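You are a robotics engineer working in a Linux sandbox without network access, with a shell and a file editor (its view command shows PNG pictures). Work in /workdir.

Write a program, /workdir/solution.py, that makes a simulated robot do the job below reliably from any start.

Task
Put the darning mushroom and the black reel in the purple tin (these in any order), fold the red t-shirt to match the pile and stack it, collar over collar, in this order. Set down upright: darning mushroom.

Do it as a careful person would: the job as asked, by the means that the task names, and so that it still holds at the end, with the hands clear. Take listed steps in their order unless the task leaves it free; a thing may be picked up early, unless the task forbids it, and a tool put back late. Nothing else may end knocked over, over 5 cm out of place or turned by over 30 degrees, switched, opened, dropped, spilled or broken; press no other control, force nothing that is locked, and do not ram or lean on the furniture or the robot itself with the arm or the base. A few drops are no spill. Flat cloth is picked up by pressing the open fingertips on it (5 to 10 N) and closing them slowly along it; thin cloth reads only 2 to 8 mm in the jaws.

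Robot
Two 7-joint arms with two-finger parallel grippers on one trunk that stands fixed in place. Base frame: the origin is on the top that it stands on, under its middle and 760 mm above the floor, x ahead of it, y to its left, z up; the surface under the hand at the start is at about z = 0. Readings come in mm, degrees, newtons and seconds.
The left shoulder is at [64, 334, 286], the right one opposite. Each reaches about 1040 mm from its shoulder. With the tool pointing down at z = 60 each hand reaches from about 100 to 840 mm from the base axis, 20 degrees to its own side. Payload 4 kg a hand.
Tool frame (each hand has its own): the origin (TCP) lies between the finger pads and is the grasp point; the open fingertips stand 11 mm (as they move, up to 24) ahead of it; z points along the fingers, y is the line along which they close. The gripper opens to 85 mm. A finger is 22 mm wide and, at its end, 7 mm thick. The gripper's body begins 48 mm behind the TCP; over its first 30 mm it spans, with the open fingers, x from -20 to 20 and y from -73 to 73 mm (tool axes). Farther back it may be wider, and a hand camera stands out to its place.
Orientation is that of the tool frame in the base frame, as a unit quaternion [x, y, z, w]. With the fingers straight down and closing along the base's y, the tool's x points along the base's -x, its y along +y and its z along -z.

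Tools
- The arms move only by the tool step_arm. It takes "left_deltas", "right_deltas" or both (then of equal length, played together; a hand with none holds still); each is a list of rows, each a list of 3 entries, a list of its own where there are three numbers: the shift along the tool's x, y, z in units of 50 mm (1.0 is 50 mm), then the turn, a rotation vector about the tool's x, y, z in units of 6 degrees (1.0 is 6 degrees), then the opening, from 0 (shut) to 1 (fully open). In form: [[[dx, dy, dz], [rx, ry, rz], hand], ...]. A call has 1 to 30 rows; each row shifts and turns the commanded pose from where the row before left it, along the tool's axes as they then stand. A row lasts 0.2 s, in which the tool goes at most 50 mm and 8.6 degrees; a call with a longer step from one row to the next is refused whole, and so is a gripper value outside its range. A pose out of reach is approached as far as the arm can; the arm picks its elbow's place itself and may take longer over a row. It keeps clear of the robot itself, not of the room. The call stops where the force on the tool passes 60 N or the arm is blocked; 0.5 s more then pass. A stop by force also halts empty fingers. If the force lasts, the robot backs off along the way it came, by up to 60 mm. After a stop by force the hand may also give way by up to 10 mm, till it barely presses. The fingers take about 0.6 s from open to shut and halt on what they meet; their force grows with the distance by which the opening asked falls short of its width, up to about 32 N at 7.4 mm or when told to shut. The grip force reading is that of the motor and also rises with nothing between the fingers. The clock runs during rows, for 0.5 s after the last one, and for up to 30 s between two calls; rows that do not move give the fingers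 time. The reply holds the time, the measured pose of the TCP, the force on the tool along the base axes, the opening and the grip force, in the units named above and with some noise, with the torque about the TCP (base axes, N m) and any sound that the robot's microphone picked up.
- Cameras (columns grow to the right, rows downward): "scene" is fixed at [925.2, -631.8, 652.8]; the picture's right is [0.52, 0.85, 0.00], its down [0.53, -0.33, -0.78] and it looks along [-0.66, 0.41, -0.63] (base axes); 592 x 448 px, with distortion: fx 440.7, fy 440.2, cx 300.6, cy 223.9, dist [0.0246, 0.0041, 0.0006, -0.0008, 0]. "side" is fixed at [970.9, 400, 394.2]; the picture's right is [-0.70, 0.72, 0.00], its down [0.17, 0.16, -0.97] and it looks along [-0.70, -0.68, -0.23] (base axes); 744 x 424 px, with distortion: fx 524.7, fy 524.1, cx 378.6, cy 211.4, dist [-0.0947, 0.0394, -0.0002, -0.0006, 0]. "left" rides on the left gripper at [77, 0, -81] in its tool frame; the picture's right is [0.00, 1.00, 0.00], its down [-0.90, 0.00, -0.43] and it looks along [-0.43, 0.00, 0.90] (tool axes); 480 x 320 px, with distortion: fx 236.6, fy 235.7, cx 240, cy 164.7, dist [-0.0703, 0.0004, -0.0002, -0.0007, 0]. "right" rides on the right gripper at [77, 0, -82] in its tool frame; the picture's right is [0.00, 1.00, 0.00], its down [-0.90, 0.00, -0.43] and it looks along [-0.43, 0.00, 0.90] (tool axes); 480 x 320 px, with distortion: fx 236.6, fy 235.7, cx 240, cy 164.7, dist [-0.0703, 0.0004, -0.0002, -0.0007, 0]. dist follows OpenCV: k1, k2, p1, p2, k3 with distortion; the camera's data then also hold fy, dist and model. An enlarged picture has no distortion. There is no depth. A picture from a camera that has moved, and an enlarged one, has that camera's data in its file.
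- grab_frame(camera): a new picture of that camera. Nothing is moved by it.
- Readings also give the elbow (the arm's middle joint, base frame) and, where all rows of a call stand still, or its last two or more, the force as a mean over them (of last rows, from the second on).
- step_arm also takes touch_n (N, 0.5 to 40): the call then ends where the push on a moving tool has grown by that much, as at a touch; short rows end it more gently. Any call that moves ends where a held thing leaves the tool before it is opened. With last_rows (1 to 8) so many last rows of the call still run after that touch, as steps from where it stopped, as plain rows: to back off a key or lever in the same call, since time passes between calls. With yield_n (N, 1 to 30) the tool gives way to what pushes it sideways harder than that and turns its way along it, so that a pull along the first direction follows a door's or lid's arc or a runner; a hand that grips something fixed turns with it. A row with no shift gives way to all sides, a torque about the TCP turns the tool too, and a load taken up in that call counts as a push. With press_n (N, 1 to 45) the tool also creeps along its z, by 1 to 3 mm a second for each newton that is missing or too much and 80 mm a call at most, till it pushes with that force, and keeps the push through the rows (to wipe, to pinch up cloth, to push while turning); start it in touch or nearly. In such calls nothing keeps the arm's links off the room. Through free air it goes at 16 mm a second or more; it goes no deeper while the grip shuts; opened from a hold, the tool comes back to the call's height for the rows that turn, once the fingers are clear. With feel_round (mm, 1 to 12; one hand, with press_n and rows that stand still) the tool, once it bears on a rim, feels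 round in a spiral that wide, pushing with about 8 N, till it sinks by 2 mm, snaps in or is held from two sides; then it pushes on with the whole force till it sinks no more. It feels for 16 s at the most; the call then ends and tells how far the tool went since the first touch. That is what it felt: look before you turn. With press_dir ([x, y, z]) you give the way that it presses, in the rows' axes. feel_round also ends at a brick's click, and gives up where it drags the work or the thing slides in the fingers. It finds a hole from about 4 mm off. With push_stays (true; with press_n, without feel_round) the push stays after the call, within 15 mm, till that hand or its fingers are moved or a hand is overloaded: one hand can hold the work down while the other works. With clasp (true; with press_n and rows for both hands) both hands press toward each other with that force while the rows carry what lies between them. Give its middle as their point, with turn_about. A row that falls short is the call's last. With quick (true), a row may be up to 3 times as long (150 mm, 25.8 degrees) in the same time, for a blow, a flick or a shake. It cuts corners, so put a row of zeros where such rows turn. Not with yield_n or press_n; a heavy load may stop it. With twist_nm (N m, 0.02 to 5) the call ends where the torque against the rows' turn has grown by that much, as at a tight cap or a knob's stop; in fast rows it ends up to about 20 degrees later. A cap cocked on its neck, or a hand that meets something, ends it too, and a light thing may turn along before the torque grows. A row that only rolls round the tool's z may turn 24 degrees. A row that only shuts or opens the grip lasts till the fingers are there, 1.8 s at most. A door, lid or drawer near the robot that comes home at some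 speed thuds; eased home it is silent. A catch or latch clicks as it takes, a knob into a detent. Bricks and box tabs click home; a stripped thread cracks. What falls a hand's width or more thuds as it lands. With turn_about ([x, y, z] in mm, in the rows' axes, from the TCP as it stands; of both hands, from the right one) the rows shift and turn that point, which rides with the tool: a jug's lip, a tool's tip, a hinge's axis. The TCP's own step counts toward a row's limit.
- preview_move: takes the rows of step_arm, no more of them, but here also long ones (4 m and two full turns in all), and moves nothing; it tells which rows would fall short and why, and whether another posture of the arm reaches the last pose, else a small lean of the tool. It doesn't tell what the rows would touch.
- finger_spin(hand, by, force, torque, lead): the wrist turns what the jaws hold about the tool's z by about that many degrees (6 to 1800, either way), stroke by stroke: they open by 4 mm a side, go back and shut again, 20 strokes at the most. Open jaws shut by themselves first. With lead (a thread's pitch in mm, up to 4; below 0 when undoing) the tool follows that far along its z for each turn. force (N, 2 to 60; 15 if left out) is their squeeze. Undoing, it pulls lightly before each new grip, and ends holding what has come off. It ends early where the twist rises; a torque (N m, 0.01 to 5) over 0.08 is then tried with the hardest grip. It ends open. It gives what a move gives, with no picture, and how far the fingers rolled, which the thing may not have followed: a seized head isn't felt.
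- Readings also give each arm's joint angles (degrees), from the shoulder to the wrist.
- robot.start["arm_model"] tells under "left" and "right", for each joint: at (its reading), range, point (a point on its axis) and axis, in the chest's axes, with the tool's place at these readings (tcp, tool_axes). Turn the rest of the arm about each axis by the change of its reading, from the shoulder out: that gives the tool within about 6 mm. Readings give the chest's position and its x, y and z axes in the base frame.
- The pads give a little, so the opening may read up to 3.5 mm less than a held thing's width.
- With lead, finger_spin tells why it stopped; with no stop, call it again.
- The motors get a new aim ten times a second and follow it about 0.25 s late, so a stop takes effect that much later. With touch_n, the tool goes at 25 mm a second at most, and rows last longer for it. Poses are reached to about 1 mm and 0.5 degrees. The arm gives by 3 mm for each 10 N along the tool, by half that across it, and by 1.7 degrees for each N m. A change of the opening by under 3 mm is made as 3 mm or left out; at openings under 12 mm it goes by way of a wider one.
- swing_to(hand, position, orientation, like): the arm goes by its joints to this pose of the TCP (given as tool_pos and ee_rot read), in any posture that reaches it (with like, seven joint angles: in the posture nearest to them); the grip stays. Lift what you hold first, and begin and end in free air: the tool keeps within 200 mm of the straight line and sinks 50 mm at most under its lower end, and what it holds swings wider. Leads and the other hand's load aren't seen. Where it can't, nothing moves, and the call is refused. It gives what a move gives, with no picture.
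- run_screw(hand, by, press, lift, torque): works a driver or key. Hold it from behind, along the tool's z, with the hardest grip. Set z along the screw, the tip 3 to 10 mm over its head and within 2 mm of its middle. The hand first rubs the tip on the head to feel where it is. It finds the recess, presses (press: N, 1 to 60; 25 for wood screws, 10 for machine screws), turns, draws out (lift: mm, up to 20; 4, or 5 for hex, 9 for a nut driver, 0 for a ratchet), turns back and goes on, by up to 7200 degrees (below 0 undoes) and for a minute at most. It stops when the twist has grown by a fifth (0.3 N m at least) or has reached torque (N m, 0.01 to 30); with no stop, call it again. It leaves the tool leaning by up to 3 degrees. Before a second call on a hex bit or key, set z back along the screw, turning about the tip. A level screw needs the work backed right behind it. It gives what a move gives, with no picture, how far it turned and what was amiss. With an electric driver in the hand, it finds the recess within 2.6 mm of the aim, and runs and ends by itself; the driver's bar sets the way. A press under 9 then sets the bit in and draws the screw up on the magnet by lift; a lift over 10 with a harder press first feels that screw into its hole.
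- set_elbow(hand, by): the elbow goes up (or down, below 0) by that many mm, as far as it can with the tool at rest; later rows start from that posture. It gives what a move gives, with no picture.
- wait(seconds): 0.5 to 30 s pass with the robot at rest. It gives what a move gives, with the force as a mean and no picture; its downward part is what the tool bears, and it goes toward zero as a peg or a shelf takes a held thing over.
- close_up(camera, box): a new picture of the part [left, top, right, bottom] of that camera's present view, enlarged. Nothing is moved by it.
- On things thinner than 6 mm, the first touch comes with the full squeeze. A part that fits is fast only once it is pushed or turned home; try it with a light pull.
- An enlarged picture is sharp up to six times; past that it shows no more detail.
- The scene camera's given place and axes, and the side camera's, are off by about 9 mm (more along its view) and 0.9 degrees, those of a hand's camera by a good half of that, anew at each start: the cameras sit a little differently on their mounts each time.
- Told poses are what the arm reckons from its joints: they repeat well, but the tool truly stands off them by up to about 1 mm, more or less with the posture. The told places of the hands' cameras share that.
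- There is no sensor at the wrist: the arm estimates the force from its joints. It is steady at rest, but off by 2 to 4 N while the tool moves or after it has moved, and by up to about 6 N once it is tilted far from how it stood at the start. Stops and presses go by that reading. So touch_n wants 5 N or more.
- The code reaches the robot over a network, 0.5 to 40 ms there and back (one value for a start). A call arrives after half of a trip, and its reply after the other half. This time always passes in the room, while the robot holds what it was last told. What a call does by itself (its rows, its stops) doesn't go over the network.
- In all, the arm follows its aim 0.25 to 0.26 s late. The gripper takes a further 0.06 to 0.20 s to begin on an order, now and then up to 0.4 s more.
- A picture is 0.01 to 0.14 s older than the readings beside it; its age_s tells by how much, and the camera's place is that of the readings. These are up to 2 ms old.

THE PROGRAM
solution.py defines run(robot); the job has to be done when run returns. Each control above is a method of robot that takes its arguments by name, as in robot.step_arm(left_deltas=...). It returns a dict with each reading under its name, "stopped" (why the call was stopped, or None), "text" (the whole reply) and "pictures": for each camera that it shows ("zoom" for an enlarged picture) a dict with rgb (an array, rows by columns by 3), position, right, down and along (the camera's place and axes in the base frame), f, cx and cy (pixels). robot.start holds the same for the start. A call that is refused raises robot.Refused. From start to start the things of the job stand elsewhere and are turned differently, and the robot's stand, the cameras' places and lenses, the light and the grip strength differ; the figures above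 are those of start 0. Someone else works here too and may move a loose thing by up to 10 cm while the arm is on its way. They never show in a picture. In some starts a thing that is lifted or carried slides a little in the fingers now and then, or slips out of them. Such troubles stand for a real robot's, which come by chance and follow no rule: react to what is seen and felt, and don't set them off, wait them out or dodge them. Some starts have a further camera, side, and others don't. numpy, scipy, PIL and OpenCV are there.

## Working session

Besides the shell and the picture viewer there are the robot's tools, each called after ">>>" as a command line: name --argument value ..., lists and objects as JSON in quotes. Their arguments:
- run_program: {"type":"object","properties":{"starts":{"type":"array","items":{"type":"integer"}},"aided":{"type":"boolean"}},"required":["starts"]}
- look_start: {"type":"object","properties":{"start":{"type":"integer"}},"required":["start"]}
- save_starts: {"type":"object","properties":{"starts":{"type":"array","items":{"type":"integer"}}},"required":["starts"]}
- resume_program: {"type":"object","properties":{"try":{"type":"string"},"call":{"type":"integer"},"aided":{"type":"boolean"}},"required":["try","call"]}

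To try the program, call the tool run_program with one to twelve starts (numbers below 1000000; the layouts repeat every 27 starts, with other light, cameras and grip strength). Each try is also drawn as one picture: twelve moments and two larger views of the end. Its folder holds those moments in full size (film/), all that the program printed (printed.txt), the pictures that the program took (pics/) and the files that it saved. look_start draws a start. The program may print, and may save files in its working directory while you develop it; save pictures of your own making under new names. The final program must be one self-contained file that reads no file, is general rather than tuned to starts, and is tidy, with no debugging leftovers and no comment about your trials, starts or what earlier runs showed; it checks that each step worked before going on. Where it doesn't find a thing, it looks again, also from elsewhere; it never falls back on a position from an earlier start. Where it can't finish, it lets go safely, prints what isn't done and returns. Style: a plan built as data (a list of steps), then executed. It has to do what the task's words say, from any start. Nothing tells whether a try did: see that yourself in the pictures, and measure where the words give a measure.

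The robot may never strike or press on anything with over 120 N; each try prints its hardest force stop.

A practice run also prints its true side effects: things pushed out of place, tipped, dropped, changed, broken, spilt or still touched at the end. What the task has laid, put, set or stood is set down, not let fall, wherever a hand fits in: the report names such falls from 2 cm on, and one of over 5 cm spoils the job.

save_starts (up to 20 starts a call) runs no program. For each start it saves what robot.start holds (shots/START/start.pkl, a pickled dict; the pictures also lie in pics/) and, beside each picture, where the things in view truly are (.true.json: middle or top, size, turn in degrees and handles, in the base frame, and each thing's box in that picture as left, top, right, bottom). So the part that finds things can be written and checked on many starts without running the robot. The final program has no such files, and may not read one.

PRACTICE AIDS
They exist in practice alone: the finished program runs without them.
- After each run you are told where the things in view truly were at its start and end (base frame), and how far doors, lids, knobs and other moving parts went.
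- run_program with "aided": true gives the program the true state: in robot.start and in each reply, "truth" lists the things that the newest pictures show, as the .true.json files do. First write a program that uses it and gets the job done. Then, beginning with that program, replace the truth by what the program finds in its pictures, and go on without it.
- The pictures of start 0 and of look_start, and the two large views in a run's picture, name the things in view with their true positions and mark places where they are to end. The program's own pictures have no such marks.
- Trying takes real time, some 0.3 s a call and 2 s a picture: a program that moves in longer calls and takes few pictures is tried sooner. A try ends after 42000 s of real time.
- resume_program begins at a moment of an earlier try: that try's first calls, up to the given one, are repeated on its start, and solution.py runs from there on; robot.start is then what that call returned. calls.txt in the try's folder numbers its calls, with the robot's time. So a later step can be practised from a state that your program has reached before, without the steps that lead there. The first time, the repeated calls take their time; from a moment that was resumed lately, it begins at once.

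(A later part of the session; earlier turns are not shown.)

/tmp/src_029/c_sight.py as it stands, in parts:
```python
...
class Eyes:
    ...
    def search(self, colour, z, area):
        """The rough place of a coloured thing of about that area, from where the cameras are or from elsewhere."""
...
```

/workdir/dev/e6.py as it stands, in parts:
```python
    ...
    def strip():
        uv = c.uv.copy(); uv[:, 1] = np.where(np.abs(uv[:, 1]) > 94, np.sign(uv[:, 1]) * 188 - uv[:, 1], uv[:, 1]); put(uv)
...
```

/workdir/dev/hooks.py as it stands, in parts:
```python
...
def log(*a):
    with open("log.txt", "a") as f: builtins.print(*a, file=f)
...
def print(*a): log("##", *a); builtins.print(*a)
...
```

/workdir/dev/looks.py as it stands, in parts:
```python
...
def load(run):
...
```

```bash
cd /workdir && cat src/i_fold.py dev/hooks.py dev/limit.py build.sh /tmp/e1.py
```

```text
# ---------------------------------------------------------------- folding and stacking

SHOULDER_HOLD, SHOULDER_INSET, STACK_INSET, PAST_HEM, HALF_CREASE = 66.0, 52.0, 58.0, 8.0, 201.0
LAY_LEAD, FRONT_SEAM, SLEEVE_ROOT, ONE_HAND_SLACK = 11.0, 0.06, 240.0, 9.0

# Where along the shirt a side crease is gauged, and how much cloth a fold needs to spare there.
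CREASE_GAUGES, FOLD_SLACKS = (70.0, 320.0), (1.0, 13.0)

# How far the shirt may be pulled along before it is halved, lest it end too near the robot, and at what price.
PULLS = ((120.0, 5.0), (0.0, 0.0), (60.0, 3.0), (180.0, 7.0))


def halving_move(frame, edges, hem, pull, drift=0.0):
    """Pulls the shirt along by its shoulders, met at these places of the frame, and turns them over past the hem."""
    holds = {hand: Hold(frame.at(along - SHOULDER_INSET, across), -frame.axis, 0, 4, 12, SHOULDER_INSET, 3.0)
             for hand, (along, across) in zip(HANDS, edges)}
    spots = [{hand: hold.spot + share * pull * frame.axis for hand, hold in holds.items()} for share in (0.1, 1)]
    pulling = [({hand: np.r_[spot, 22] for hand, spot in stage.items()}, 0.0) for stage in spots if pull]
    top, foot = frame.at(np.mean(edges, 0)[0] - SHOULDER_INSET + pull), frame.at(hem + pull) + drift
    axis = unit(top - foot)
    upper, lower = Frame(top, axis), Frame(foot + (SHOULDER_INSET - PAST_HEM) * axis, axis)
    landings = {hand: np.r_[lower.at(*upper.local(spot) * [-1, 1]), 24] for hand, spot in spots[1].items()}
    return Move(holds, pulling + folding_course(spots[1], landings), -(SHOULDER_INSET + 6) * axis, steadiness=0.008)


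def stack_move(frame, edges, collar, crease, desk):
    """Lifts the folded shirt by its shoulders and its hem and lays it on the pile, the crease first."""
    holds, pile, middle = {}, desk.pile, (collar + crease) / 2
    for hand, (along, across) in zip(HANDS, edges):
        holds[hand] = Hold(frame.at(along + STACK_INSET, across), frame.axis, desk.level(frame.at(middle)),
                           7, 12, STACK_INSET, 6.2)
    along, across = np.mean(edges, 0) + [STACK_INSET, 0]
    line = Frame(pile.at(along - middle - LAY_LEAD, across), pile.axis)
    course = laying_course(holds, edges[0][1] - edges[1][1] + 8, line, 1, crease - along, 30, PILE_TOP + 10)
    for (points, _), hanging in zip(course, (1, 1, 1, 1, 0.5, 0)):
        for hand, edge in zip(HANDS, edges):
            points[hand] += (edge[0] + STACK_INSET - along) * np.r_[(1 - hanging) * pile.axis, -hanging]
    return Move(holds, course, -(STACK_INSET + 6) * pile.axis, corners_of(pile, *desk.pile_size), steadiness=0.008)


class Shirt:
    """Spreads, folds and stacks the red t-shirt; its frame runs from the middle of the hem to the collar."""

    def __init__(self, eyes, desk):
        self.eyes, self.desk, self.hands = eyes, desk, ClothHands(eyes)
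        self.spreader = Spreader(self)
        self.expected = ring(desk.shirt_place, 140)
        self.frame = self.hand = self.view = None

    def look(self, z=5.0):
        z += self.desk.level(self.expected.mean(0))
        self.hand, self.view, sheet, mask = self.eyes.inspect(is_red, z, 0.2 * SHIRT_AREA, self.expected)
        cloth = Cloth(sheet, mask, self.view.from_above(sheet, z)[0])
        self.expected = cloth.outline[::len(cloth.outline) // 14]
        return cloth

    def shows_front(self, frame, z=5.0):
        collar = corners_of(Frame(frame.at(NAPE[0] - 45), frame.axis), 170, 200)
        close = self.eyes.close_up(self.hand, self.view, at_level(collar, z))
        return neckline(close, Frame(frame.at(NAPE[0]), frame.axis), z, is_red) > FRONT_SEAM

    def handle(self, moves, cloth, limit):
        move = self.hands.make(moves, cloth, limit)
        if move and move.outcome is not None:
            self.expected = move.outcome
        return move

    def spread(self):
        self.frame = self.spreader.spread()

    def creases(self, cloth, side):
        """How far from the middle this side is to be creased, given how wide the other side has come out."""
        half = self.desk.pile_size[1] / 2 - 5
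        along, across = (self.frame.local(cloth.outline) * [1, -side]).T
        others = np.array([np.median(across[(np.abs(along - u) < 50) & (across > 0)]) for u in CREASE_GAUGES])
        return half + np.where(others < half + 35, (half - others).clip(-7, 10), 0)

    def flap_holds(self, cloth, side, creases, allowance):
        """Holds on what lies beyond the side crease: the sleeve and the hem's corner, or else the farthest bulge."""
        along, across = (self.frame.local(cloth.outline) * [1, side]).T
        beyond = across - np.interp(along, CREASE_GAUGES, creases)

        def hold(u):
            edge = across[np.abs(along - u) < 7].max()
            return Hold(self.frame.at(u, side * (edge - INSET + 2)), -side * left_of(self.frame.axis))

        bulges = beyond - 12 * (along > SLEEVE_ROOT)
        if bulges.max() < allowance:
            return []
        corner = (across - along).argmax()
        sleeve = np.where(along > SLEEVE_ROOT, across - 0.2 * np.abs(along - 325), 0).argmax()
        if beyond[corner] > 25 and beyond[sleeve] > 25:
            return [hold(along[sleeve]), hold(along[corner] + 15)]
        farthest = along[bulges > bulges.max() - 4]
        return [hold(max(np.median(farthest), along[corner] + 15))]

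    def flap_move(self, holds, creases):
        """Turns the holds over the crease; a sleeve lands higher, as it comes to lie on more cloth."""
        landings = {}
        for hand, hold in holds.items():
            along, across = self.frame.local(hold.spot)
            crease = np.interp(along, CREASE_GAUGES, creases + FOLD_SLACKS) - ONE_HAND_SLACK * (len(holds) == 1)
            place = self.frame.at(along, np.sign(across) * (crease - max(abs(across) - crease, 16)))
            landings[hand] = np.r_[place, 23 if along > SLEEVE_ROOT else 15]
        stroke = STROKE * next(iter(holds.values())).inward
        spots = {hand: hold.spot for hand, hold in holds.items()}
        return Move(holds, folding_course(spots, landings), stroke, steadiness=0.002)

    def check_length(self, cloth):
        (hem, _), (top, _) = cloth.extent(self.frame)
        if abs(hem - 10) > 40 or abs(top - NECK[0] + 5) > 35:
            raise Untidy("the shirt has shifted")

    def fold_side(self, side):
        for allowance in (22, 22, 24, 30, 36):
            cloth = self.look()
            self.check_length(cloth)
            creases = self.creases(cloth, side)
            holds = self.flap_holds(cloth, side, creases, allowance)
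            if not holds:
                return
            both = [self.flap_move(dict(zip(HANDS, order)), creases) for order in itertools.permutations(holds, 2)]
            single = [self.flap_move({hand: holds[0]}, creases) for hand in HANDS]
            if not (self.handle(both, cloth, 2.5 * FEASIBLE) or self.handle(single, cloth, 6 * FEASIBLE)):
                raise Untidy("a side of the shirt lies out of reach")
        raise Untidy("a side of the shirt does not stay folded in")

    def leeway(self):
        """How far an edge or a size may be off; more is put up with once it is too late to start anew."""
        return 24.0 if self.hands.moves_made <= LAST_FRESH_START else 40.0

    def folded(self, cloth, length):
        """Sets the frame on the folded shirt's middle line; gives its lower and upper end, if it is square."""
        inner = cloth.sheet.distance(opened(cloth.mask, 10)) < 1
        box = rectangle(cloth.sheet, inner)[0]
        axis = toward(heading(self.frame.axis) + wrap(heading(box.axis) - heading(self.frame.axis), 90))
        self.frame = Frame(box.origin - axis * self.frame.local(box.origin)[0], axis)
        least, most = cloth.extent(self.frame)
        size = most - least
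        if (np.abs(size - [length, self.desk.pile_size[1]]) > self.leeway() * np.array([length / 229, 1])).any():
            raise Untidy("the folded shirt is not of the pile's size")
        if cloth.sheet.area(cloth.mask) < 0.84 * size.prod():
            raise Untidy("the folded shirt is not square")
        return least[0], most[0]

    def shoulder_edges(self, cloth, end):
        """Where the left and the right pinch meet the shoulders, at the frame's upper (1) or lower (-1) end."""
        along, across = (self.frame.local(cloth.points) * [end, 1]).T
        neck = np.percentile(across[along > along.max() - 16], [2, 98]).mean().clip(-9, 9)
        places = neck + SHOULDER_HOLD, neck - SHOULDER_HOLD
        return np.array([(end * along[np.abs(across - place) < 6].max(), place) for place in places])

    def as_held(self, edges, offsets):
        """The edges made as uneven as the two pinches came out, so that the hands carry the shirt without skew."""
        return edges + np.outer((offsets - offsets.mean(0)) @ self.frame.axis, [1, 0])

    def turn_down(self, cloth):
        """Turns the shoulders down onto the hem, which is looked for again on the way since a pull makes it drift."""
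        hem, pull = self.folded(cloth, NECK[0] - 10)[0], self.spreader.placer.ending(self.frame)[1]
        edges, plan = self.shoulder_edges(cloth, 1), partial(halving_move, self.frame, hem=hem, pull=pull)
        end = cloth.outline[self.frame.local(cloth.outline)[:, 0] < hem + 70] + pull * self.frame.axis

        def steer(offsets):
            held = self.as_held(edges, offsets)
            yield plan(held).course, slice(-2)
            drift = self.hands.find_edge(HANDS, end, 8, 10 + pull / 3)
            yield plan(held, drift=0.0 if drift is None else drift).course, slice(-2, None)

        if not self.handle([replace(plan(edges), steer=steer)], cloth, 6 * FEASIBLE):
            raise Untidy("the shoulders lie out of reach")
        self.expected = corners_of(Frame(self.frame.at(hem + pull + 95), self.frame.axis), *self.desk.pile_size)

    def halve(self):
        cloth = self.look(8)
        if np.ptp(cloth.extent(self.frame)[:, 0]) > 0.75 * NECK[0]:
            self.turn_down(cloth)
            cloth = self.look(12)
        self.folded(cloth, self.desk.pile_size[0])

    def stack(self):
        if not self.desk.level(self.expected.mean(0)):
            self.desk.find_pile(corners_of(self.desk.pile, *self.desk.pile_size))
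            self.put_on_pile(self.look(12))
        self.frame, half = self.desk.pile, self.desk.pile_size / 2
        for attempt in range(3):
            cloth = self.look(10)
            if np.abs(cloth.extent(self.desk.pile) - [-half, half]).max() < (self.leeway() if attempt else 21):
                self.folded(cloth, self.desk.pile_size[0])
                return
            if attempt < 2:
                self.put_on_pile(cloth)
        raise Untidy("the shirt does not lie square on the pile")

    def put_on_pile(self, cloth):
        collar, crease = self.folded(cloth, self.desk.pile_size[0])
        edges = self.shoulder_edges(cloth, -1)
        plan = partial(stack_move, self.frame, collar=collar, crease=crease, desk=self.desk)

        def steer(offsets):
            yield plan(self.as_held(edges, offsets)).course, slice(None)

        if not self.handle([replace(plan(edges), steer=steer)], cloth, 6 * FEASIBLE):
            raise Untidy("the folded shirt cannot be carried to the pile")




# ================================================================ development hooks
import builtins, pickle, time, traceback
MOCK = globals().get("MOCK", False)
DEV = dict(n=0, tag="start", job=None, truth=None, t0=time.time(), time=0)
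np.set_printoptions(precision=0, suppress=True, linewidth=250)
def log(*a):
    with open("log.txt", "a") as f: builtins.print(*a, file=f)
def ints(v): return np.rint(np.asarray(v, float)).astype(int).tolist()
def print(*a): log("##", *a); builtins.print(*a)
class Spy:
    def __init__(s, robot): s.r = robot; s.start = robot.start; s.Refused = robot.Refused
    def report(s, r, hands, what, t, goals):
        DEV["time"] = r["time"]; parts = []
        for h in hands:
            parts.append(f"{h[0]} {ints(DEV['job'].arms.measured(h, 0)[:6])} F{ints(r[h + '_ft_force'])} g{r[h + '_finger_gap']} j{ints(r[h + '_joint angles'])}".replace(", ", " "))
        log(f"  . {DEV['tag']} t={r['time']} {what} [{time.time() - t:.0f}s]", " | ".join(parts), goals)
        for l in r["text"].split("\n"):
            if l and not l.startswith(("left_", "right_", "time", "chest")) and "joints allow" not in l: log("  !", l[:260])
    def step_arm(s, **kw):
        if time.time() - DEV["t0"] > DEV.get("limit", 14000): raise RuntimeError("dev time limit")
        t = time.time(); r = s.r.step_arm(**kw); DEV["job"].arms.reply = r
        s.report(r, [h for h in HANDS if h + "_deltas" in kw], f"n{len(kw.get('left_deltas') or kw.get('right_deltas'))}", t, "")
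        return r
    def swing_to(s, **kw):
        t = time.time()
        try: r = s.r.swing_to(**kw)
        except s.Refused as e: log("  ! swing refused", kw["hand"], ints(kw["position"]), ints(kw["like"]), str(e)[:200]); raise
        DEV["job"].arms.reply = r; s.report(r, [kw["hand"]], "swing", t, "like" + str(ints(kw["like"])).replace(", ", " "))
        return r
    def preview_move(s, **kw):
        try: r = s.r.preview_move(**kw)
        except s.Refused as e: log("  ! preview refused", str(e)[:200]); raise
        log("  PREVIEW", len(kw.get('left_deltas') or kw.get('right_deltas')), r["text"][:420].replace("\n", " / ")); return r
    def keep(s, r, key, name):
        p = dict(r["pictures"][key]); p["truth"] = r.get("truth"); p["time"] = DEV["time"]
        cam = name.lstrip("z"); p["gains"] = DEV["job"].eyes.gains[cam]; p["offset"] = np.array(DEV["job"].eyes.offsets.get(cam, np.zeros(3)))
        if DEV["job"]: p["pose"] = {h: moved(DEV["job"].arms.now(h), gap=DEV["job"].arms.gap(h)) for h in HANDS}
        DEV["file"] = f"p{DEV['n']:03d}_{DEV['tag']}_{name}.pkl"
        pickle.dump(p, open(DEV["file"], "wb")); DEV["n"] += 1
        for t in r.get("truth") or []:
            if "centre" in t or "own_corners" in t: DEV.setdefault("things", {})[t["name"]] = t
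        return r
    def grab_frame(s, camera): return s.keep(s.r.grab_frame(camera=camera), camera, camera)
    def close_up(s, camera, box): return s.keep(s.r.close_up(camera=camera, box=box), "zoom", "z" + camera)
def snap(*cams):
    for c in cams:
        if c in DEV["spy"].start["pictures"] and not MOCK: DEV["spy"].grab_frame(c)
def hook(cls, name, tag=None, before=None, after=None):
    f = getattr(cls, name)
    def g(*a, **k):
        old = DEV["tag"]; DEV["tag"] = tag or old; t = time.process_time()
        try:
            if before: before(*a, **k)
            r = f(*a, **k); DEV["cpu"] = time.process_time() - t
            if after: after(r, *a, **k)
            return r
        except Trouble as e:
            if tag: log("  trouble in", name, e)
            raise
        finally: DEV["tag"] = old
    setattr(cls, name, g)
def true(name): return DEV.get("things", {}).get(name, {})
def shirt_truth():
    t = true("red t-shirt")
    return np.array(t["own_corners"] + [t["neck"]], float) if t else None
def true_face():
    C = shirt_truth()
    if C is None: return 0
    cross = lambda a, b, c: (b[0] - a[0]) * (c[1] - a[1]) - (b[1] - a[1]) * (c[0] - a[0])
    return int(np.sign(sum(cross(C[0], C[i], C[i + 1]) for i in (1, 2)) + cross(C[2], C[4], C[3]))) * (1 if MOCK else FACE_SIGN)
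FACE_SIGN = -1
def note(**kw): pickle.dump(kw, open(DEV["file"][:-4] + ".note", "wb"))
def after_look(c, shirt, *a):
    C = shirt_truth(); note(outline=c.outline)
    log(f"LOOK {DEV['file']} t={DEV['time']} wall={time.time() - DEV['t0']:.0f} spread {c.spread:.2f} truth", None if C is None else ints(C), true("red t-shirt").get("lies_open"), true("red t-shirt").get("top_z"))
hook(Job, "__init__", after=lambda r, job, robot: DEV.update(job=job))
def after_desk(r, d, eyes, tin):
    log("DESK", ints(d.pile.origin), ints(heading(d.pile.axis)), ints(d.pile_size), "true", true("folded yellow t-shirt").get("centre"), true("folded yellow t-shirt").get("yaw"), "places", len(d.places))
    pickle.dump(dict(corner=d.sheet.corner, clear=d.clearances.astype("f2"), pile=(d.pile.origin, d.pile.axis), size=d.pile_size, places=d.places), open("desk.note", "wb"))
hook(Desk, "__init__", "desk", after=after_desk)
hook(Desk, "find_pile", "pile")
hook(Tin, "look_for", "things")
hook(Tin, "approach", "approach")
hook(Tin, "stow", "stow")
hook(Tin, "track", after=lambda r, tin, v: log("TIN", DEV["file"], ints(tin.frame.origin), ints(heading(tin.frame.axis)), "true", true("purple tin").get("centre"), true("purple tin").get("yaw")))
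hook(Tin, "locate", after=lambda r, tin, t, v, near, radius: log("FIND", DEV["file"], t.name, r, ints(tin.places.get(t, [0, 0])), round(float(t.find(v, tin.places[t], 15, tin.level(tin.places[t]))[1]), 2) if r else "", "true", true(t.name).get("centre"), true(t.name).get("tilt")))
hook(Shirt, "look", "look", after=after_look)
hook(Eyes, "calibrate", "cal", after=lambda r, e: log("CAL", {h: ints(o) for h, o in e.offsets.items()}))
hook(Cloth, "recognise", after=lambda r, c: log("LIE", r[0] and (LIES.index(r[0]), ints(r[1].origin), ints(heading(r[1].axis)), round(float(c.fit(r[0])[0]), 1), list(c.corners(*r)))))
def after_verdict(r, s, c, f):
    e = PATTERN_SHEET.read(LIES[0].errors, f.local(c.outline))
    log("VERDICT", r, f"doubts {s.doubts} rough {c.roughness(f):.2f} (mean {e.mean():.1f} p96 {np.percentile(e, 96):.0f} ridges {c.ridges():.2f}) side {s.placer.side_cost(f):.1f} end {s.placer.ending(f)[0]:.1f} least {s.placer.least_cost:.1f}")
hook(Spreader, "can_be_folded", after=after_verdict)
_neckline = neckline
def neckline(view, nape, z, colour):
    r = _neckline(view, nape, z, colour); log("NECK", DEV["file"], round(float(r), 3), "true face", true_face() if colour is is_red else "")
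    if colour is is_red: note(nape=(nape.origin, nape.axis), z=z, face=true_face())
    if MOCK: return float(true_face() == -1) if colour is is_red else float(nape.axis @ MOCK_COLLAR > 0)
    return r
hook(Shirt, "shows_front", "face")
def before_folded(s, c, length): log("FOLDED", ints(length), ints(c.extent(s.frame)), "pile", ints(c.extent(s.desk.pile)), "area", ints(c.sheet.area(c.mask) / 100), "ridges", round(float(c.ridges()), 2))
hook(Shirt, "folded", before=before_folded, after=lambda r, s, c, length: log("   ->", ints(s.frame.origin), ints(heading(s.frame.axis)), ints(c.extent(s.frame)), "fill", round(float(c.sheet.area(c.mask) / np.ptp(c.extent(s.frame), axis=0).prod()), 2)))
hook(Shirt, "stack", after=lambda r, s: MOCK or s.eyes.close_up(s.hand, s.view, at_level(corners_of(s.desk.pile, 290, 260), PILE_TOP)))
hook(Placer, "__init__", after=lambda r, p, *a: log("PLACER cpu", round(DEV["cpu"], 1), "least", round(float(p.least_cost), 1)))
hook(Placer, "ending", "rate")
hook(ClothHands, "choose", after=lambda m, *a: DEV["tag"] != "rate" and log("CHOSE", m and f"cost {m.cost:.1f} span {m.span:.0f} " + " ".join(f"{h} {ints(o.spot)} in {ints(heading(o.inward))} -> {ints(m.path[-1][h][:3])}" for h, o in m.holds.items()) + f" stroke {ints(heading(m.stroke))}", f"cpu {DEV['cpu']:.1f}"))
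hook(ClothHands, "correction", after=lambda r, s, hand, hold, cloth: (note(spot=hold.spot + r, inward=hold.inward, outline=cloth.outline + r), log("CORR", DEV["file"], ints(r))))
hook(ClothHands, "find_edge", after=lambda r, s, hands, edge, z, reach: len(hands) > 1 and (note(outline=edge + (0 if r is None else r), edge=edge), log("DRIFT", DEV["file"], None if r is None else ints(r))))
hook(ClothHands, "pinch", "pinch", before=lambda s, holds, poses, c: log("PINCH", {h: (o.thickness, o.least_gap) for h, o in holds.items()}), after=lambda r, s, holds, poses, c: snap(*holds))
hook(ClothHands, "stretch", "stretch", after=lambda r, s, span: log("STRETCH", ints(span), "->", ints(r)))
hook(ClothHands, "perform", "carry")
hook(ClothHands, "get_ready", "ready", after=lambda r, *a: r or log("NOT READY"))
hook(ClothHands, "let_go", "letgo", before=lambda s, hands, stroke: snap("scene", *hands), after=lambda r, s, hands, stroke: snap(*hands))
hook(Job, "let_go", "recover", before=lambda job: snap("scene", "side"))
for _n in ("drags", "relayings"): hook(Spreader, _n, before=lambda *a, _n=_n: log("TRY", _n))
for _n in ("fold_side", "halve", "stack"): hook(Shirt, _n, before=lambda s, *a, _n=_n: log("STEP", _n, *a))
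_run = run
def run(robot):
    DEV["spy"] = Spy(robot)
    if "setup" in globals(): setup(robot)
    try: _run(DEV["spy"])
    except Exception: log(traceback.format_exc()); builtins.print(traceback.format_exc()[-600:])
    DEV["tag"] = "end"; snap("scene", "side"); log("END t", DEV["time"], "wall", round(time.time() - DEV["t0"]))

def tips_log(what, holds):
    arms = DEV["job"].arms
    log("TIPS", what, " | ".join(f"{h} z{np.round(o.heights(moved(arms.now(h), gap=arms.gap(h))), 1).tolist()} cmd{np.round(o.heights(arms.pose[h]), 1).tolist()} pitch {arms.now(h)[TILT] @ o.inward:.1f} lean {arms.now(h)[TILT] @ left_of(o.inward):.0f} F{arms.force(h)[2]:.0f} g{arms.gap(h)}" for h, o in holds.items()))
hook(ClothHands, "press_on", after=lambda r, s, holds, poses, force: log("SEAT", {h: np.round(o.heights(r[h]) + GIVE * force, 1).tolist() for h, o in holds.items()}))
hook(ClothHands, "pinch", after=lambda r, s, holds, poses, c: tips_log("shut", holds))
DEV["limit"] = 15800
#!/bin/sh
# usage: build.sh [extra dev files]; with no argument builds the plain program
cd /workdir; cat src/*.py "$@" > solution.py
exec(open('/tmp/ed1.py').read().split('\nsub(')[0].split('\ncut(')[0]) if False else None
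def sub(f,a,b):
    p='/workdir/src/'+f+'.py'; s=open(p).read(); assert s.count(a)==1,(f,a,s.count(a)); open(p,'w').write(s.replace(a,b))
def cut(f,a,z,new):
    p='/workdir/src/'+f+'.py'; s=open(p).read(); assert s.count(a)==1,(f,a,s.count(a)); i=s.index(a); j=s.index(z,i) if z else len(s); open(p,'w').write(s[:i]+new+s[j:])
```

```bash
cd /workdir && cat dev/rough.py | head -40; ls runs | tail -14; python3 - <<'E'
import re,glob,collections
tot=collections.Counter(); rt=collections.Counter(); n=collections.Counter(); moves=0
for f in glob.glob('runs/029_start*/log.txt'):
    last=0
    for l in open(f):
        m=re.match(r'  \. (\w+) t=([\d.]+) (\w+) \[(\d+)s\]',l)
        if m:
            k=m[1]+('/swing' if m[3]=='swing' else '')
            tot[k]+=int(m[4]); rt[k]+=float(m[2])-last; last=float(m[2]); n[k]+=1
        if l.startswith('END'): print(f,l.strip())
for k,v in tot.most_common(): print(k,n[k],'calls wall',v,'robot',round(rt[k]),'ratio',round(v/max(rt[k],1),1))
print(sum(tot.values()))
E
grep -h "^##" runs/02*_start*/log.txt | sort | uniq -c | sort -rn | head -40
```

```text
# rough.py RUN.. : all flat lies sorted by a roughness measure
import sys; sys.path.insert(0,'/workdir/dev')
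from looks import *
import re
rows=[]
for run in sys.argv[1:]:
  for d in load(run):
    log=open(f'/workdir/runs/{run}_start{d["start"]}/log.txt').read()
    part=log[log.index('LOOK p%03d'%d['n']):].split('LOOK')[1]
    m=re.search(r'LIE \(0, (\[.*?\]), (-?\d+)',part)
    if not m or (run=='027' and d['start'] in (1080,1083) and 60<d['n']<140): continue
    fr=S.Frame(np.array(eval(m[1]),float),S.toward(float(m[2]))); c=S.Cloth(S.Sheet(d['centre'],440,2.),d['mask'],d['rgb'].astype('f4'))
    loc=fr.local(c.outline); e=S.PATTERN_SHEET.read(S.LIES[0].errors,loc); body=~((loc[:,0]>245)&(np.abs(loc[:,1])>150)); eb=e[body]
    px=176; g=np.stack(np.meshgrid(np.linspace(-40,480,px),np.linspace(-260,260,px),indexing='ij'),-1); P=fr.at(g[...,:1],g[...,1:])
    mm=((P-d['centre']+440)/2).astype('f4'); im=cv2.remap(d['rgb'],mm[...,1],mm[...,0],cv2.INTER_LINEAR).astype('f4'); im*=130/np.median(im[50:120,50:120,0]); im=im.clip(0,255).astype('u1')
    r=max(eb.mean()/2,np.percentile(eb,96)/13,c.ridges()/float(os.environ.get('RG',.38)))
    rows.append((r,label(label(im,f"{d['start']}/{d['n']} {r:.2f}",10),f"{eb.mean():.1f} {np.percentile(eb,96):.0f} {c.ridges():.2f}",px-4)))
rows.sort(key=lambda r:r[0]); print(len(rows)); show([r[1] for r in rows],11,.8)
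027_start1100
028_start13
029_start2161
029_start2166
029_start2169
029_start2170
029_start2171
029_start2173
029_start2174
029_start2177
029_start2178
029_start2181
029_start2182
029_start2185
runs/029_start2170/log.txt END t 786.6 wall 13731
runs/029_start2166/log.txt END t 574.4 wall 11370
runs/029_start2161/log.txt END t 916.9 wall 15823
runs/029_start2185/log.txt END t 1043.7 wall 15825
runs/029_start2169/log.txt END t 909.5 wall 14925
runs/029_start2174/log.txt END t 333.8 wall 4491
runs/029_start2171/log.txt END t 896.1 wall 15809
runs/029_start2181/log.txt END t 943.3 wall 15815
runs/029_start2173/log.txt END t 649.1 wall 12352
runs/029_start2182/log.txt END t 755.6 wall 13065
runs/029_start2178/log.txt END t 972.7 wall 15860
runs/029_start2177/log.txt END t 935.5 wall 15908
carry 313 calls wall 52507 robot 1520 ratio 34.5
pinch 868 calls wall 41719 robot 1417 ratio 29.4
letgo 163 calls wall 15855 robot 578 ratio 27.4
stretch 229 calls wall 13424 robot 355 ratio 37.8
look/swing 722 calls wall 8653 robot 2413 ratio 3.6
ready/swing 338 calls wall 6858 robot 1819 ratio 3.8
look 336 calls wall 1873 robot 408 ratio 4.6
stow 192 calls wall 1106 robot 336 ratio 3.3
recover 6 calls wall 1039 robot 11 ratio 97.1
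ready 180 calls wall 1000 robot 264 ratio 3.8
desk/swing 36 calls wall 299 robot 146 ratio 2.1
approach/swing 27 calls wall 272 robot 124 ratio 2.2
things/swing 30 calls wall 252 robot 117 ratio 2.2
pile/swing 23 calls wall 186 robot 83 ratio 2.2
cal 48 calls wall 132 robot 48 ratio 2.7
approach 24 calls wall 86 robot 28 ratio 3.1
things 24 calls wall 69 robot 24 ratio 2.9
pile 22 calls wall 47 robot 23 ratio 2.1
desk 6 calls wall 8 robot 4 ratio 1.9
145385
      8 ## spread the shirt face down: the cloth is not where it was seen
      7 ## spread the shirt face down: a thing of the job is nowhere to be seen
      6 ## all steps are done
      5 ## stack the shirt on the pile: the folded shirt is not of the pile's size
      5 ## fold the shirt's upper half down: the folded shirt is not of the pile's size
      2 ## not done: spread the shirt face down; fold in the shirt's left side; fold in the shirt's right side; fold the shirt's upper half down; stack the shirt on the pile
      1 ## stand the black reel in the tin: the black reel is not in the fingers
      1 ## stack the shirt on the pile: the cloth does not come into the fingers
      1 ## spread the shirt face down: stopped in row 19 (left hand): the held thing left the tool; the commanded pose is now the measured one
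      1 ## spread the shirt face down: a hand did not reach its pose
      1 ## fold the shirt's upper half down: the folded shirt is not square
      1 ## fold the shirt's upper half down: stopped in row 14 (left hand): the arm was blocked (hand on something outside); the commanded pose is now the measured one
      1 ## fold in the shirt's right side: a hand did not reach its pose
      1 ## fold in the shirt's left side: a hand did not reach its pose
```

```bash
cd /workdir && python3 dev/story.py 029 | fold -w 220
```

```text
2161: |24 c5s |31 c2 |44 L4 B c15 |58 L1 c23 |71 L3 c29 |84 L0 B no(r1,e30.0) c10 |96 L0 B no(r2,e14.7) c14 |110 L1 c10 |123 L0 B no(r3,e13.6) c11 |137 L0 B no(r4,e13.2) c32 |151 L0 F c12 |165 L2 c5 |178 L4 F c3 |192 L2 
c4s |199 c2 |209 L5 c19
2166: |24 c5s |30 c5 |40 L2 c6 |51 L6 B c5 |62 L1 c3 |72 L0 B OK(r0,e9.0) <side1> |77 c2 |87 <side-1> |89 c3 |99 <halve> |100 c2 |112 <stack> |115 c7 |125 c4 |135 ###_all_steps_are_done
2169: |24 c5s |32 c10 |43 L1 c22 |56 L0 B no(r1,e5.6) c11 |68 L1 c4 |81 L0 B no(r2,e8.4) c12 |92 L2 c5 |105 L0 B no(r3,e6.8) c8 |116 L1 c4 |129 L0 B no(r4,e6.8) c11 |140 L0 B OK(r4,e6.7) <side1> |145 c10 |155 c0s |164 c0
s |173 <side-1> |177 c0s |183 c0s |189 <halve> |191 c6 |203 <stack> |206 c6 |216 ###_all_steps_are_done
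2170: |24 c4s |31 c1 |41 L5 B! c14 |52 L2 c14 |65 L0 B no(r1,e11.8) c18 |79 L0 F c13 |93 L0 B no(r2,e16.6) c11 |105 L1 c3 |118 L0 B no(r3,e9.1) c4 |129 L1 c3 |142 L0 B OK(r3,e9.1) <side1> |147 c2 |157 <side-1> |160 c3 |1
71 <halve> |172 c2 |185 <stack> |188 c10 |198 ###_all_steps_are_done
2171: |24 c5s |30 c3 |40 L4 B c15 x c16 x c16 x c17 x c17 x c2s |47 c2 |57 L4 B c11 |71 L0 F c17 |83 L1 c17 |95 L3 F c9 |109 L8 B c21 |123 L0 B no(r1,e7.6) c26 |137 L0 B no(r2,e8.0) c10 |149 L1 c2 |162 L0 B no(r3,e8.0) c
7 |176 L1 c2 |189 c6 |199 L1 c4s
2173: |24 c6s |30 c6 |41 L1 c26 |54 L0 B no(r1,e6.8) c15 |68 L1 c4 |81 L0 B no(r2,e7.9) c18 |95 L1 c4 |108 L0 B OK(r2,e8.0) <side1> |113 c6 |123 <side-1> |127 c1s |134 <halve> |135 c6 |147 <stack> |150 c9 |160 ###_all_st
eps_are_done
2174: |24 c5s |31 c8 #s_now_the_measured_one #_is_nowhere_to_be_seen #_is_nowhere_to_be_seen #_is_nowhere_to_be_seen #_is_nowhere_to_be_seen #_is_nowhere_to_be_seen #_is_nowhere_to_be_seen #_is_nowhere_to_be_seen #_the_s
hirt_on_the_pile
2177: |24 c6s |30 c7 |41 L1 c21 |53 L3 B c17 |64 L2 c4 |77 L0 F c22 |89 L0 F c22 |100 L0 F c15 |111 L3 c4 |124 L0 B no(r1,e7.0) c15 |138 L1 c4 |151 L0 B no(r2,e5.7) c8 |162 L9 F c4 |173 L9 F c5s |181 c8 |191 L5 B c15
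2178: |24 c4s |31 c5 |43 L4 B c14 |54 L1 c7 |67 L0 B no(r1,e10.3) c14 |79 L1 c5 |92 L8 B c20 |106 L0 B no(r2,e5.8) c21 |120 L1 c7 |133 L0 B no(r3,e10.4) c19 |147 L1 c6 |160 L0 B no(r4,e6.0) c8 |174 L4 c10 |187 c2s |194 c
3 |205 c5 |215 L8 B c15 |229 L0 B OK(r4,e5.7) <side1> |234 c9
2181: |24 c5s |30 c2 |40 L5 F! c1 |54 L2 c4 |67 L0 F c16 |78 L1 c16 |91 L0 F c8 |105 L0 B no(r1,e12.7) c10 |119 L1 c3 |132 L0 B no(r2,e9.0) c4 |146 L1 c3 |159 L0 B no(r3,e9.0) c1 |170 c0 |180 c4s |186 c3 |196 L5 c20 |206
 L7 B c14 |217 L1 c3 |230 L0 B no(r4,e9.1) c3
2182: |24 c5s |31 c7 |41 L4 B c16 |55 L2 c17 |66 L0 F c13 |80 L0 B no(r1,e16.5) c8 |92 L1 c3 |105 L0 B no(r2,e8.7) c7 |119 L1 c3 |132 L0 B OK(r2,e8.5) <side1> |137 c1 |147 <side-1> |150 c3 |160 <halve> |161 c2 |173 <stac
k> |176 c9 |186 ###_all_steps_are_done
2185: |24 c4s |30 c8 |41 L4 B c32 |53 L1 c7 |66 L0 B OK(r0,e7.7) <side1> |71 c13 |81 <side-1> |85 c3s |92 <halve> |93 #ed_shirt_is_not_square |96 c4s |103 c6 |113 L4 F c29 |127 L0 F c18 |141 L1 c23 |154 L0 F c21 |168 L1 
c24 |181 L0 F c23 |193 L1 c23 |206 L0 F c25 |220 L1 c24 |233 L0 B OK(r0,e7.1) <side1> |238 c12
```

```bash
cd /workdir && cat > /tmp/hz.py <<'E'
import re,glob,pickle,numpy as np,sys
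rows=[];ends=[]
for f in sorted(glob.glob('/workdir/runs/029_start*/log.txt')+glob.glob('/workdir/runs/027_start*/log.txt')):
    try: d=pickle.load(open(f[:-7]+'desk.note','rb'))
    except Exception: continue
    def clr(p):
        i=np.rint((np.array(p)-d['corner'])/4).astype(int).clip(0,len(d['clear'])-1); return float(d['clear'][i[0],i[1]])
    o,ax=d['pile']; lf=np.array([-ax[1],ax[0]])
    def loc(p): return np.rint([(p-o)@ax,(p-o)@lf]).astype(int).tolist()
    step='spread';ch=None;look=''
    for l in open(f):
        if l.startswith('STEP'): step=l.split()[1]
        if l.startswith('TRY'): step='spread'
        if l.startswith('LOOK'): look=l.split()[1][:4]
        if l.startswith('CHOSE cost'): ch=l
        if l.startswith('PINCH') and ch:
            st=float(re.search(r'stroke (-?\d+)',ch)[1]); sv=np.array([np.cos(np.radians(st)),np.sin(np.radians(st))])
            gap={'halve':68,'stack':74}.get(step,40)
            for m in re.finditer(r'(left|right) (\[.*?\]) in (-?\d+) -> (\[.*?\])',ch):
                s=np.array(eval(m[2]),float);a=np.radians(float(m[3]));u=np.array([np.cos(a),np.sin(a)]);e=np.array(eval(m[4]),float)
                p=s-(gap+4)*u
                tag=(f.split('/')[-2][4:],look,step,m[1][0])
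                rows.append((clr(p),tag,loc(p)))
                if step!='stack':
                    c=[(clr(e[:2]+k*sv),k) for k in ((-50,0,34) if step=='spread' else (0,34))]
                    ends.append((min(c),tag,loc(e[:2]+min(c)[1]*sv)))
            ch=None
rows.sort(key=lambda r:r[0]);ends.sort(key=lambda r:r[0])
print(len(rows),np.percentile([r[0] for r in rows],[2,5,10,20,50]))
for r in rows[:45]: print(round(r[0]),*r[1],r[2])
print(len(ends),np.percentile([r[0][0] for r in ends],[2,5,10,20,50]))
for r in ends[:25]: print(r[0],*r[1],r[2])
E
python3 /tmp/hz.py
```

```text
701 [  3.59960938  18.          34.78125     52.375      108.3125    ]
-160 start1083 p226 stack l [-115, 55]
-104 start1082 p167 spread r [-147, 87]
-92 start2166 p125 stack l [-139, 79]
-78 start1087 p166 spread r [-152, 93]
-55 start2166 p125 stack r [-135, -54]
-37 start1083 p226 stack r [-139, -76]
-9 start2178 p174 spread l [-137, -101]
-7 start1084 p230 spread r [-128, -104]
-7 start2177 p030 spread l [77, -103]
-6 start1084 p068 fold_side r [-35, -103]
2 start1100 p181 spread l [-199, -103]
2 start2178 p205 spread l [-139, -115]
4 start1095 p235 spread r [135, -114]
4 start2177 p181 spread l [74, -114]
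4 start2178 p043 spread l [-129, -113]
6 start1084 p039 spread l [-150, -128]
6 start2170 p041 spread l [75, -117]
6 start2177 p077 spread r [-297, -126]
7 start1095 p246 spread r [136, -123]
7 start2169 p105 spread l [-32, -120]
7 start2173 p030 spread l [86, -121]
7 start2185 p041 spread l [-287, -147]
9 start1095 p262 spread r [139, -122]
9 start2169 p032 spread l [86, -123]
9 start2185 p181 spread l [-28, -123]
12 start1095 p272 spread r [141, -127]
12 start2185 p127 spread r [-463, -543]
15 start1085 p206 spread r [-107, -879]
15 start1095 p251 spread r [142, -126]
15 start2169 p145 fold_side r [-290, -165]
15 start2170 p079 spread l [6, -696]
18 start1092 p116 fold_side r [-182, -255]
18 start2173 p054 spread l [-89, -131]
18 start1087 p082 fold_side l [-186, -149]
18 start2161 p071 spread l [-7, -131]
18 start2166 p030 spread r [-326, -799]
20 start1095 p240 spread r [129, -148]
20 start1095 p256 spread r [127, -150]
20 start1095 p267 spread r [127, -149]
20 start2174 p031 spread l [75, -130]
20 start2185 p071 fold_side l [-68, -132]
20 start2185 p154 spread l [19, -130]
21 start1096 p055 spread l [-155, -159]
22 start1082 p091 spread r [-216, -135]
22 start2171 p057 spread r [83, -133]
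669 [ 2.        11.4296875 23.59375   37.15625   66.75     ]
(-34.78125, -50) start2185 p041 spread l [-269, -103]
(-14.0, 34) start1085 p217 spread r [-341, -672]
(-12.390625, -50) start2169 p056 spread l [-274, -133]
(-12.390625, -50) start2169 p081 spread l [-274, -133]
(-12.390625, -50) start2169 p105 spread l [-274, -133]
(-10.0, 34) start2174 p031 spread r [-475, -580]
(-6.7890625, 0) start1092 p116 fold_side r [-212, -309]
(-6.0, 34) start2178 p031 spread l [-174, -130]
(-6.0, 34) start2178 p160 spread l [-174, -130]
(-6.0, 34) start2178 p174 spread l [-174, -130]
(-6.0, 34) start2178 p194 spread l [-174, -130]
(-3.599609375, 34) start1084 p029 spread l [-168, -132]
(-2.0, 34) start1095 p136 spread r [-345, -737]
(2.0, 0) start2185 p141 spread l [-319, -135]
(2.0, 0) start2185 p168 spread l [-319, -135]
(2.0, 0) start2185 p193 spread l [-319, -135]
(2.0, 34) start1096 p042 spread r [-189, -141]
(3.599609375, -50) start1080 p039 spread l [-296, -133]
(3.599609375, -50) start1080 p195 spread l [-296, -133]
(6.0, 0) start2169 p043 spread l [-306, -149]
(6.7890625, 34) start1083 p029 spread r [-60, -722]
(6.7890625, 34) start1083 p117 spread r [-60, -722]
(6.7890625, 34) start1083 p144 spread r [-60, -722]
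(6.7890625, 34) start1092 p084 spread r [-455, -468]
(6.7890625, 34) start1092 p216 spread r [-455, -468]
```

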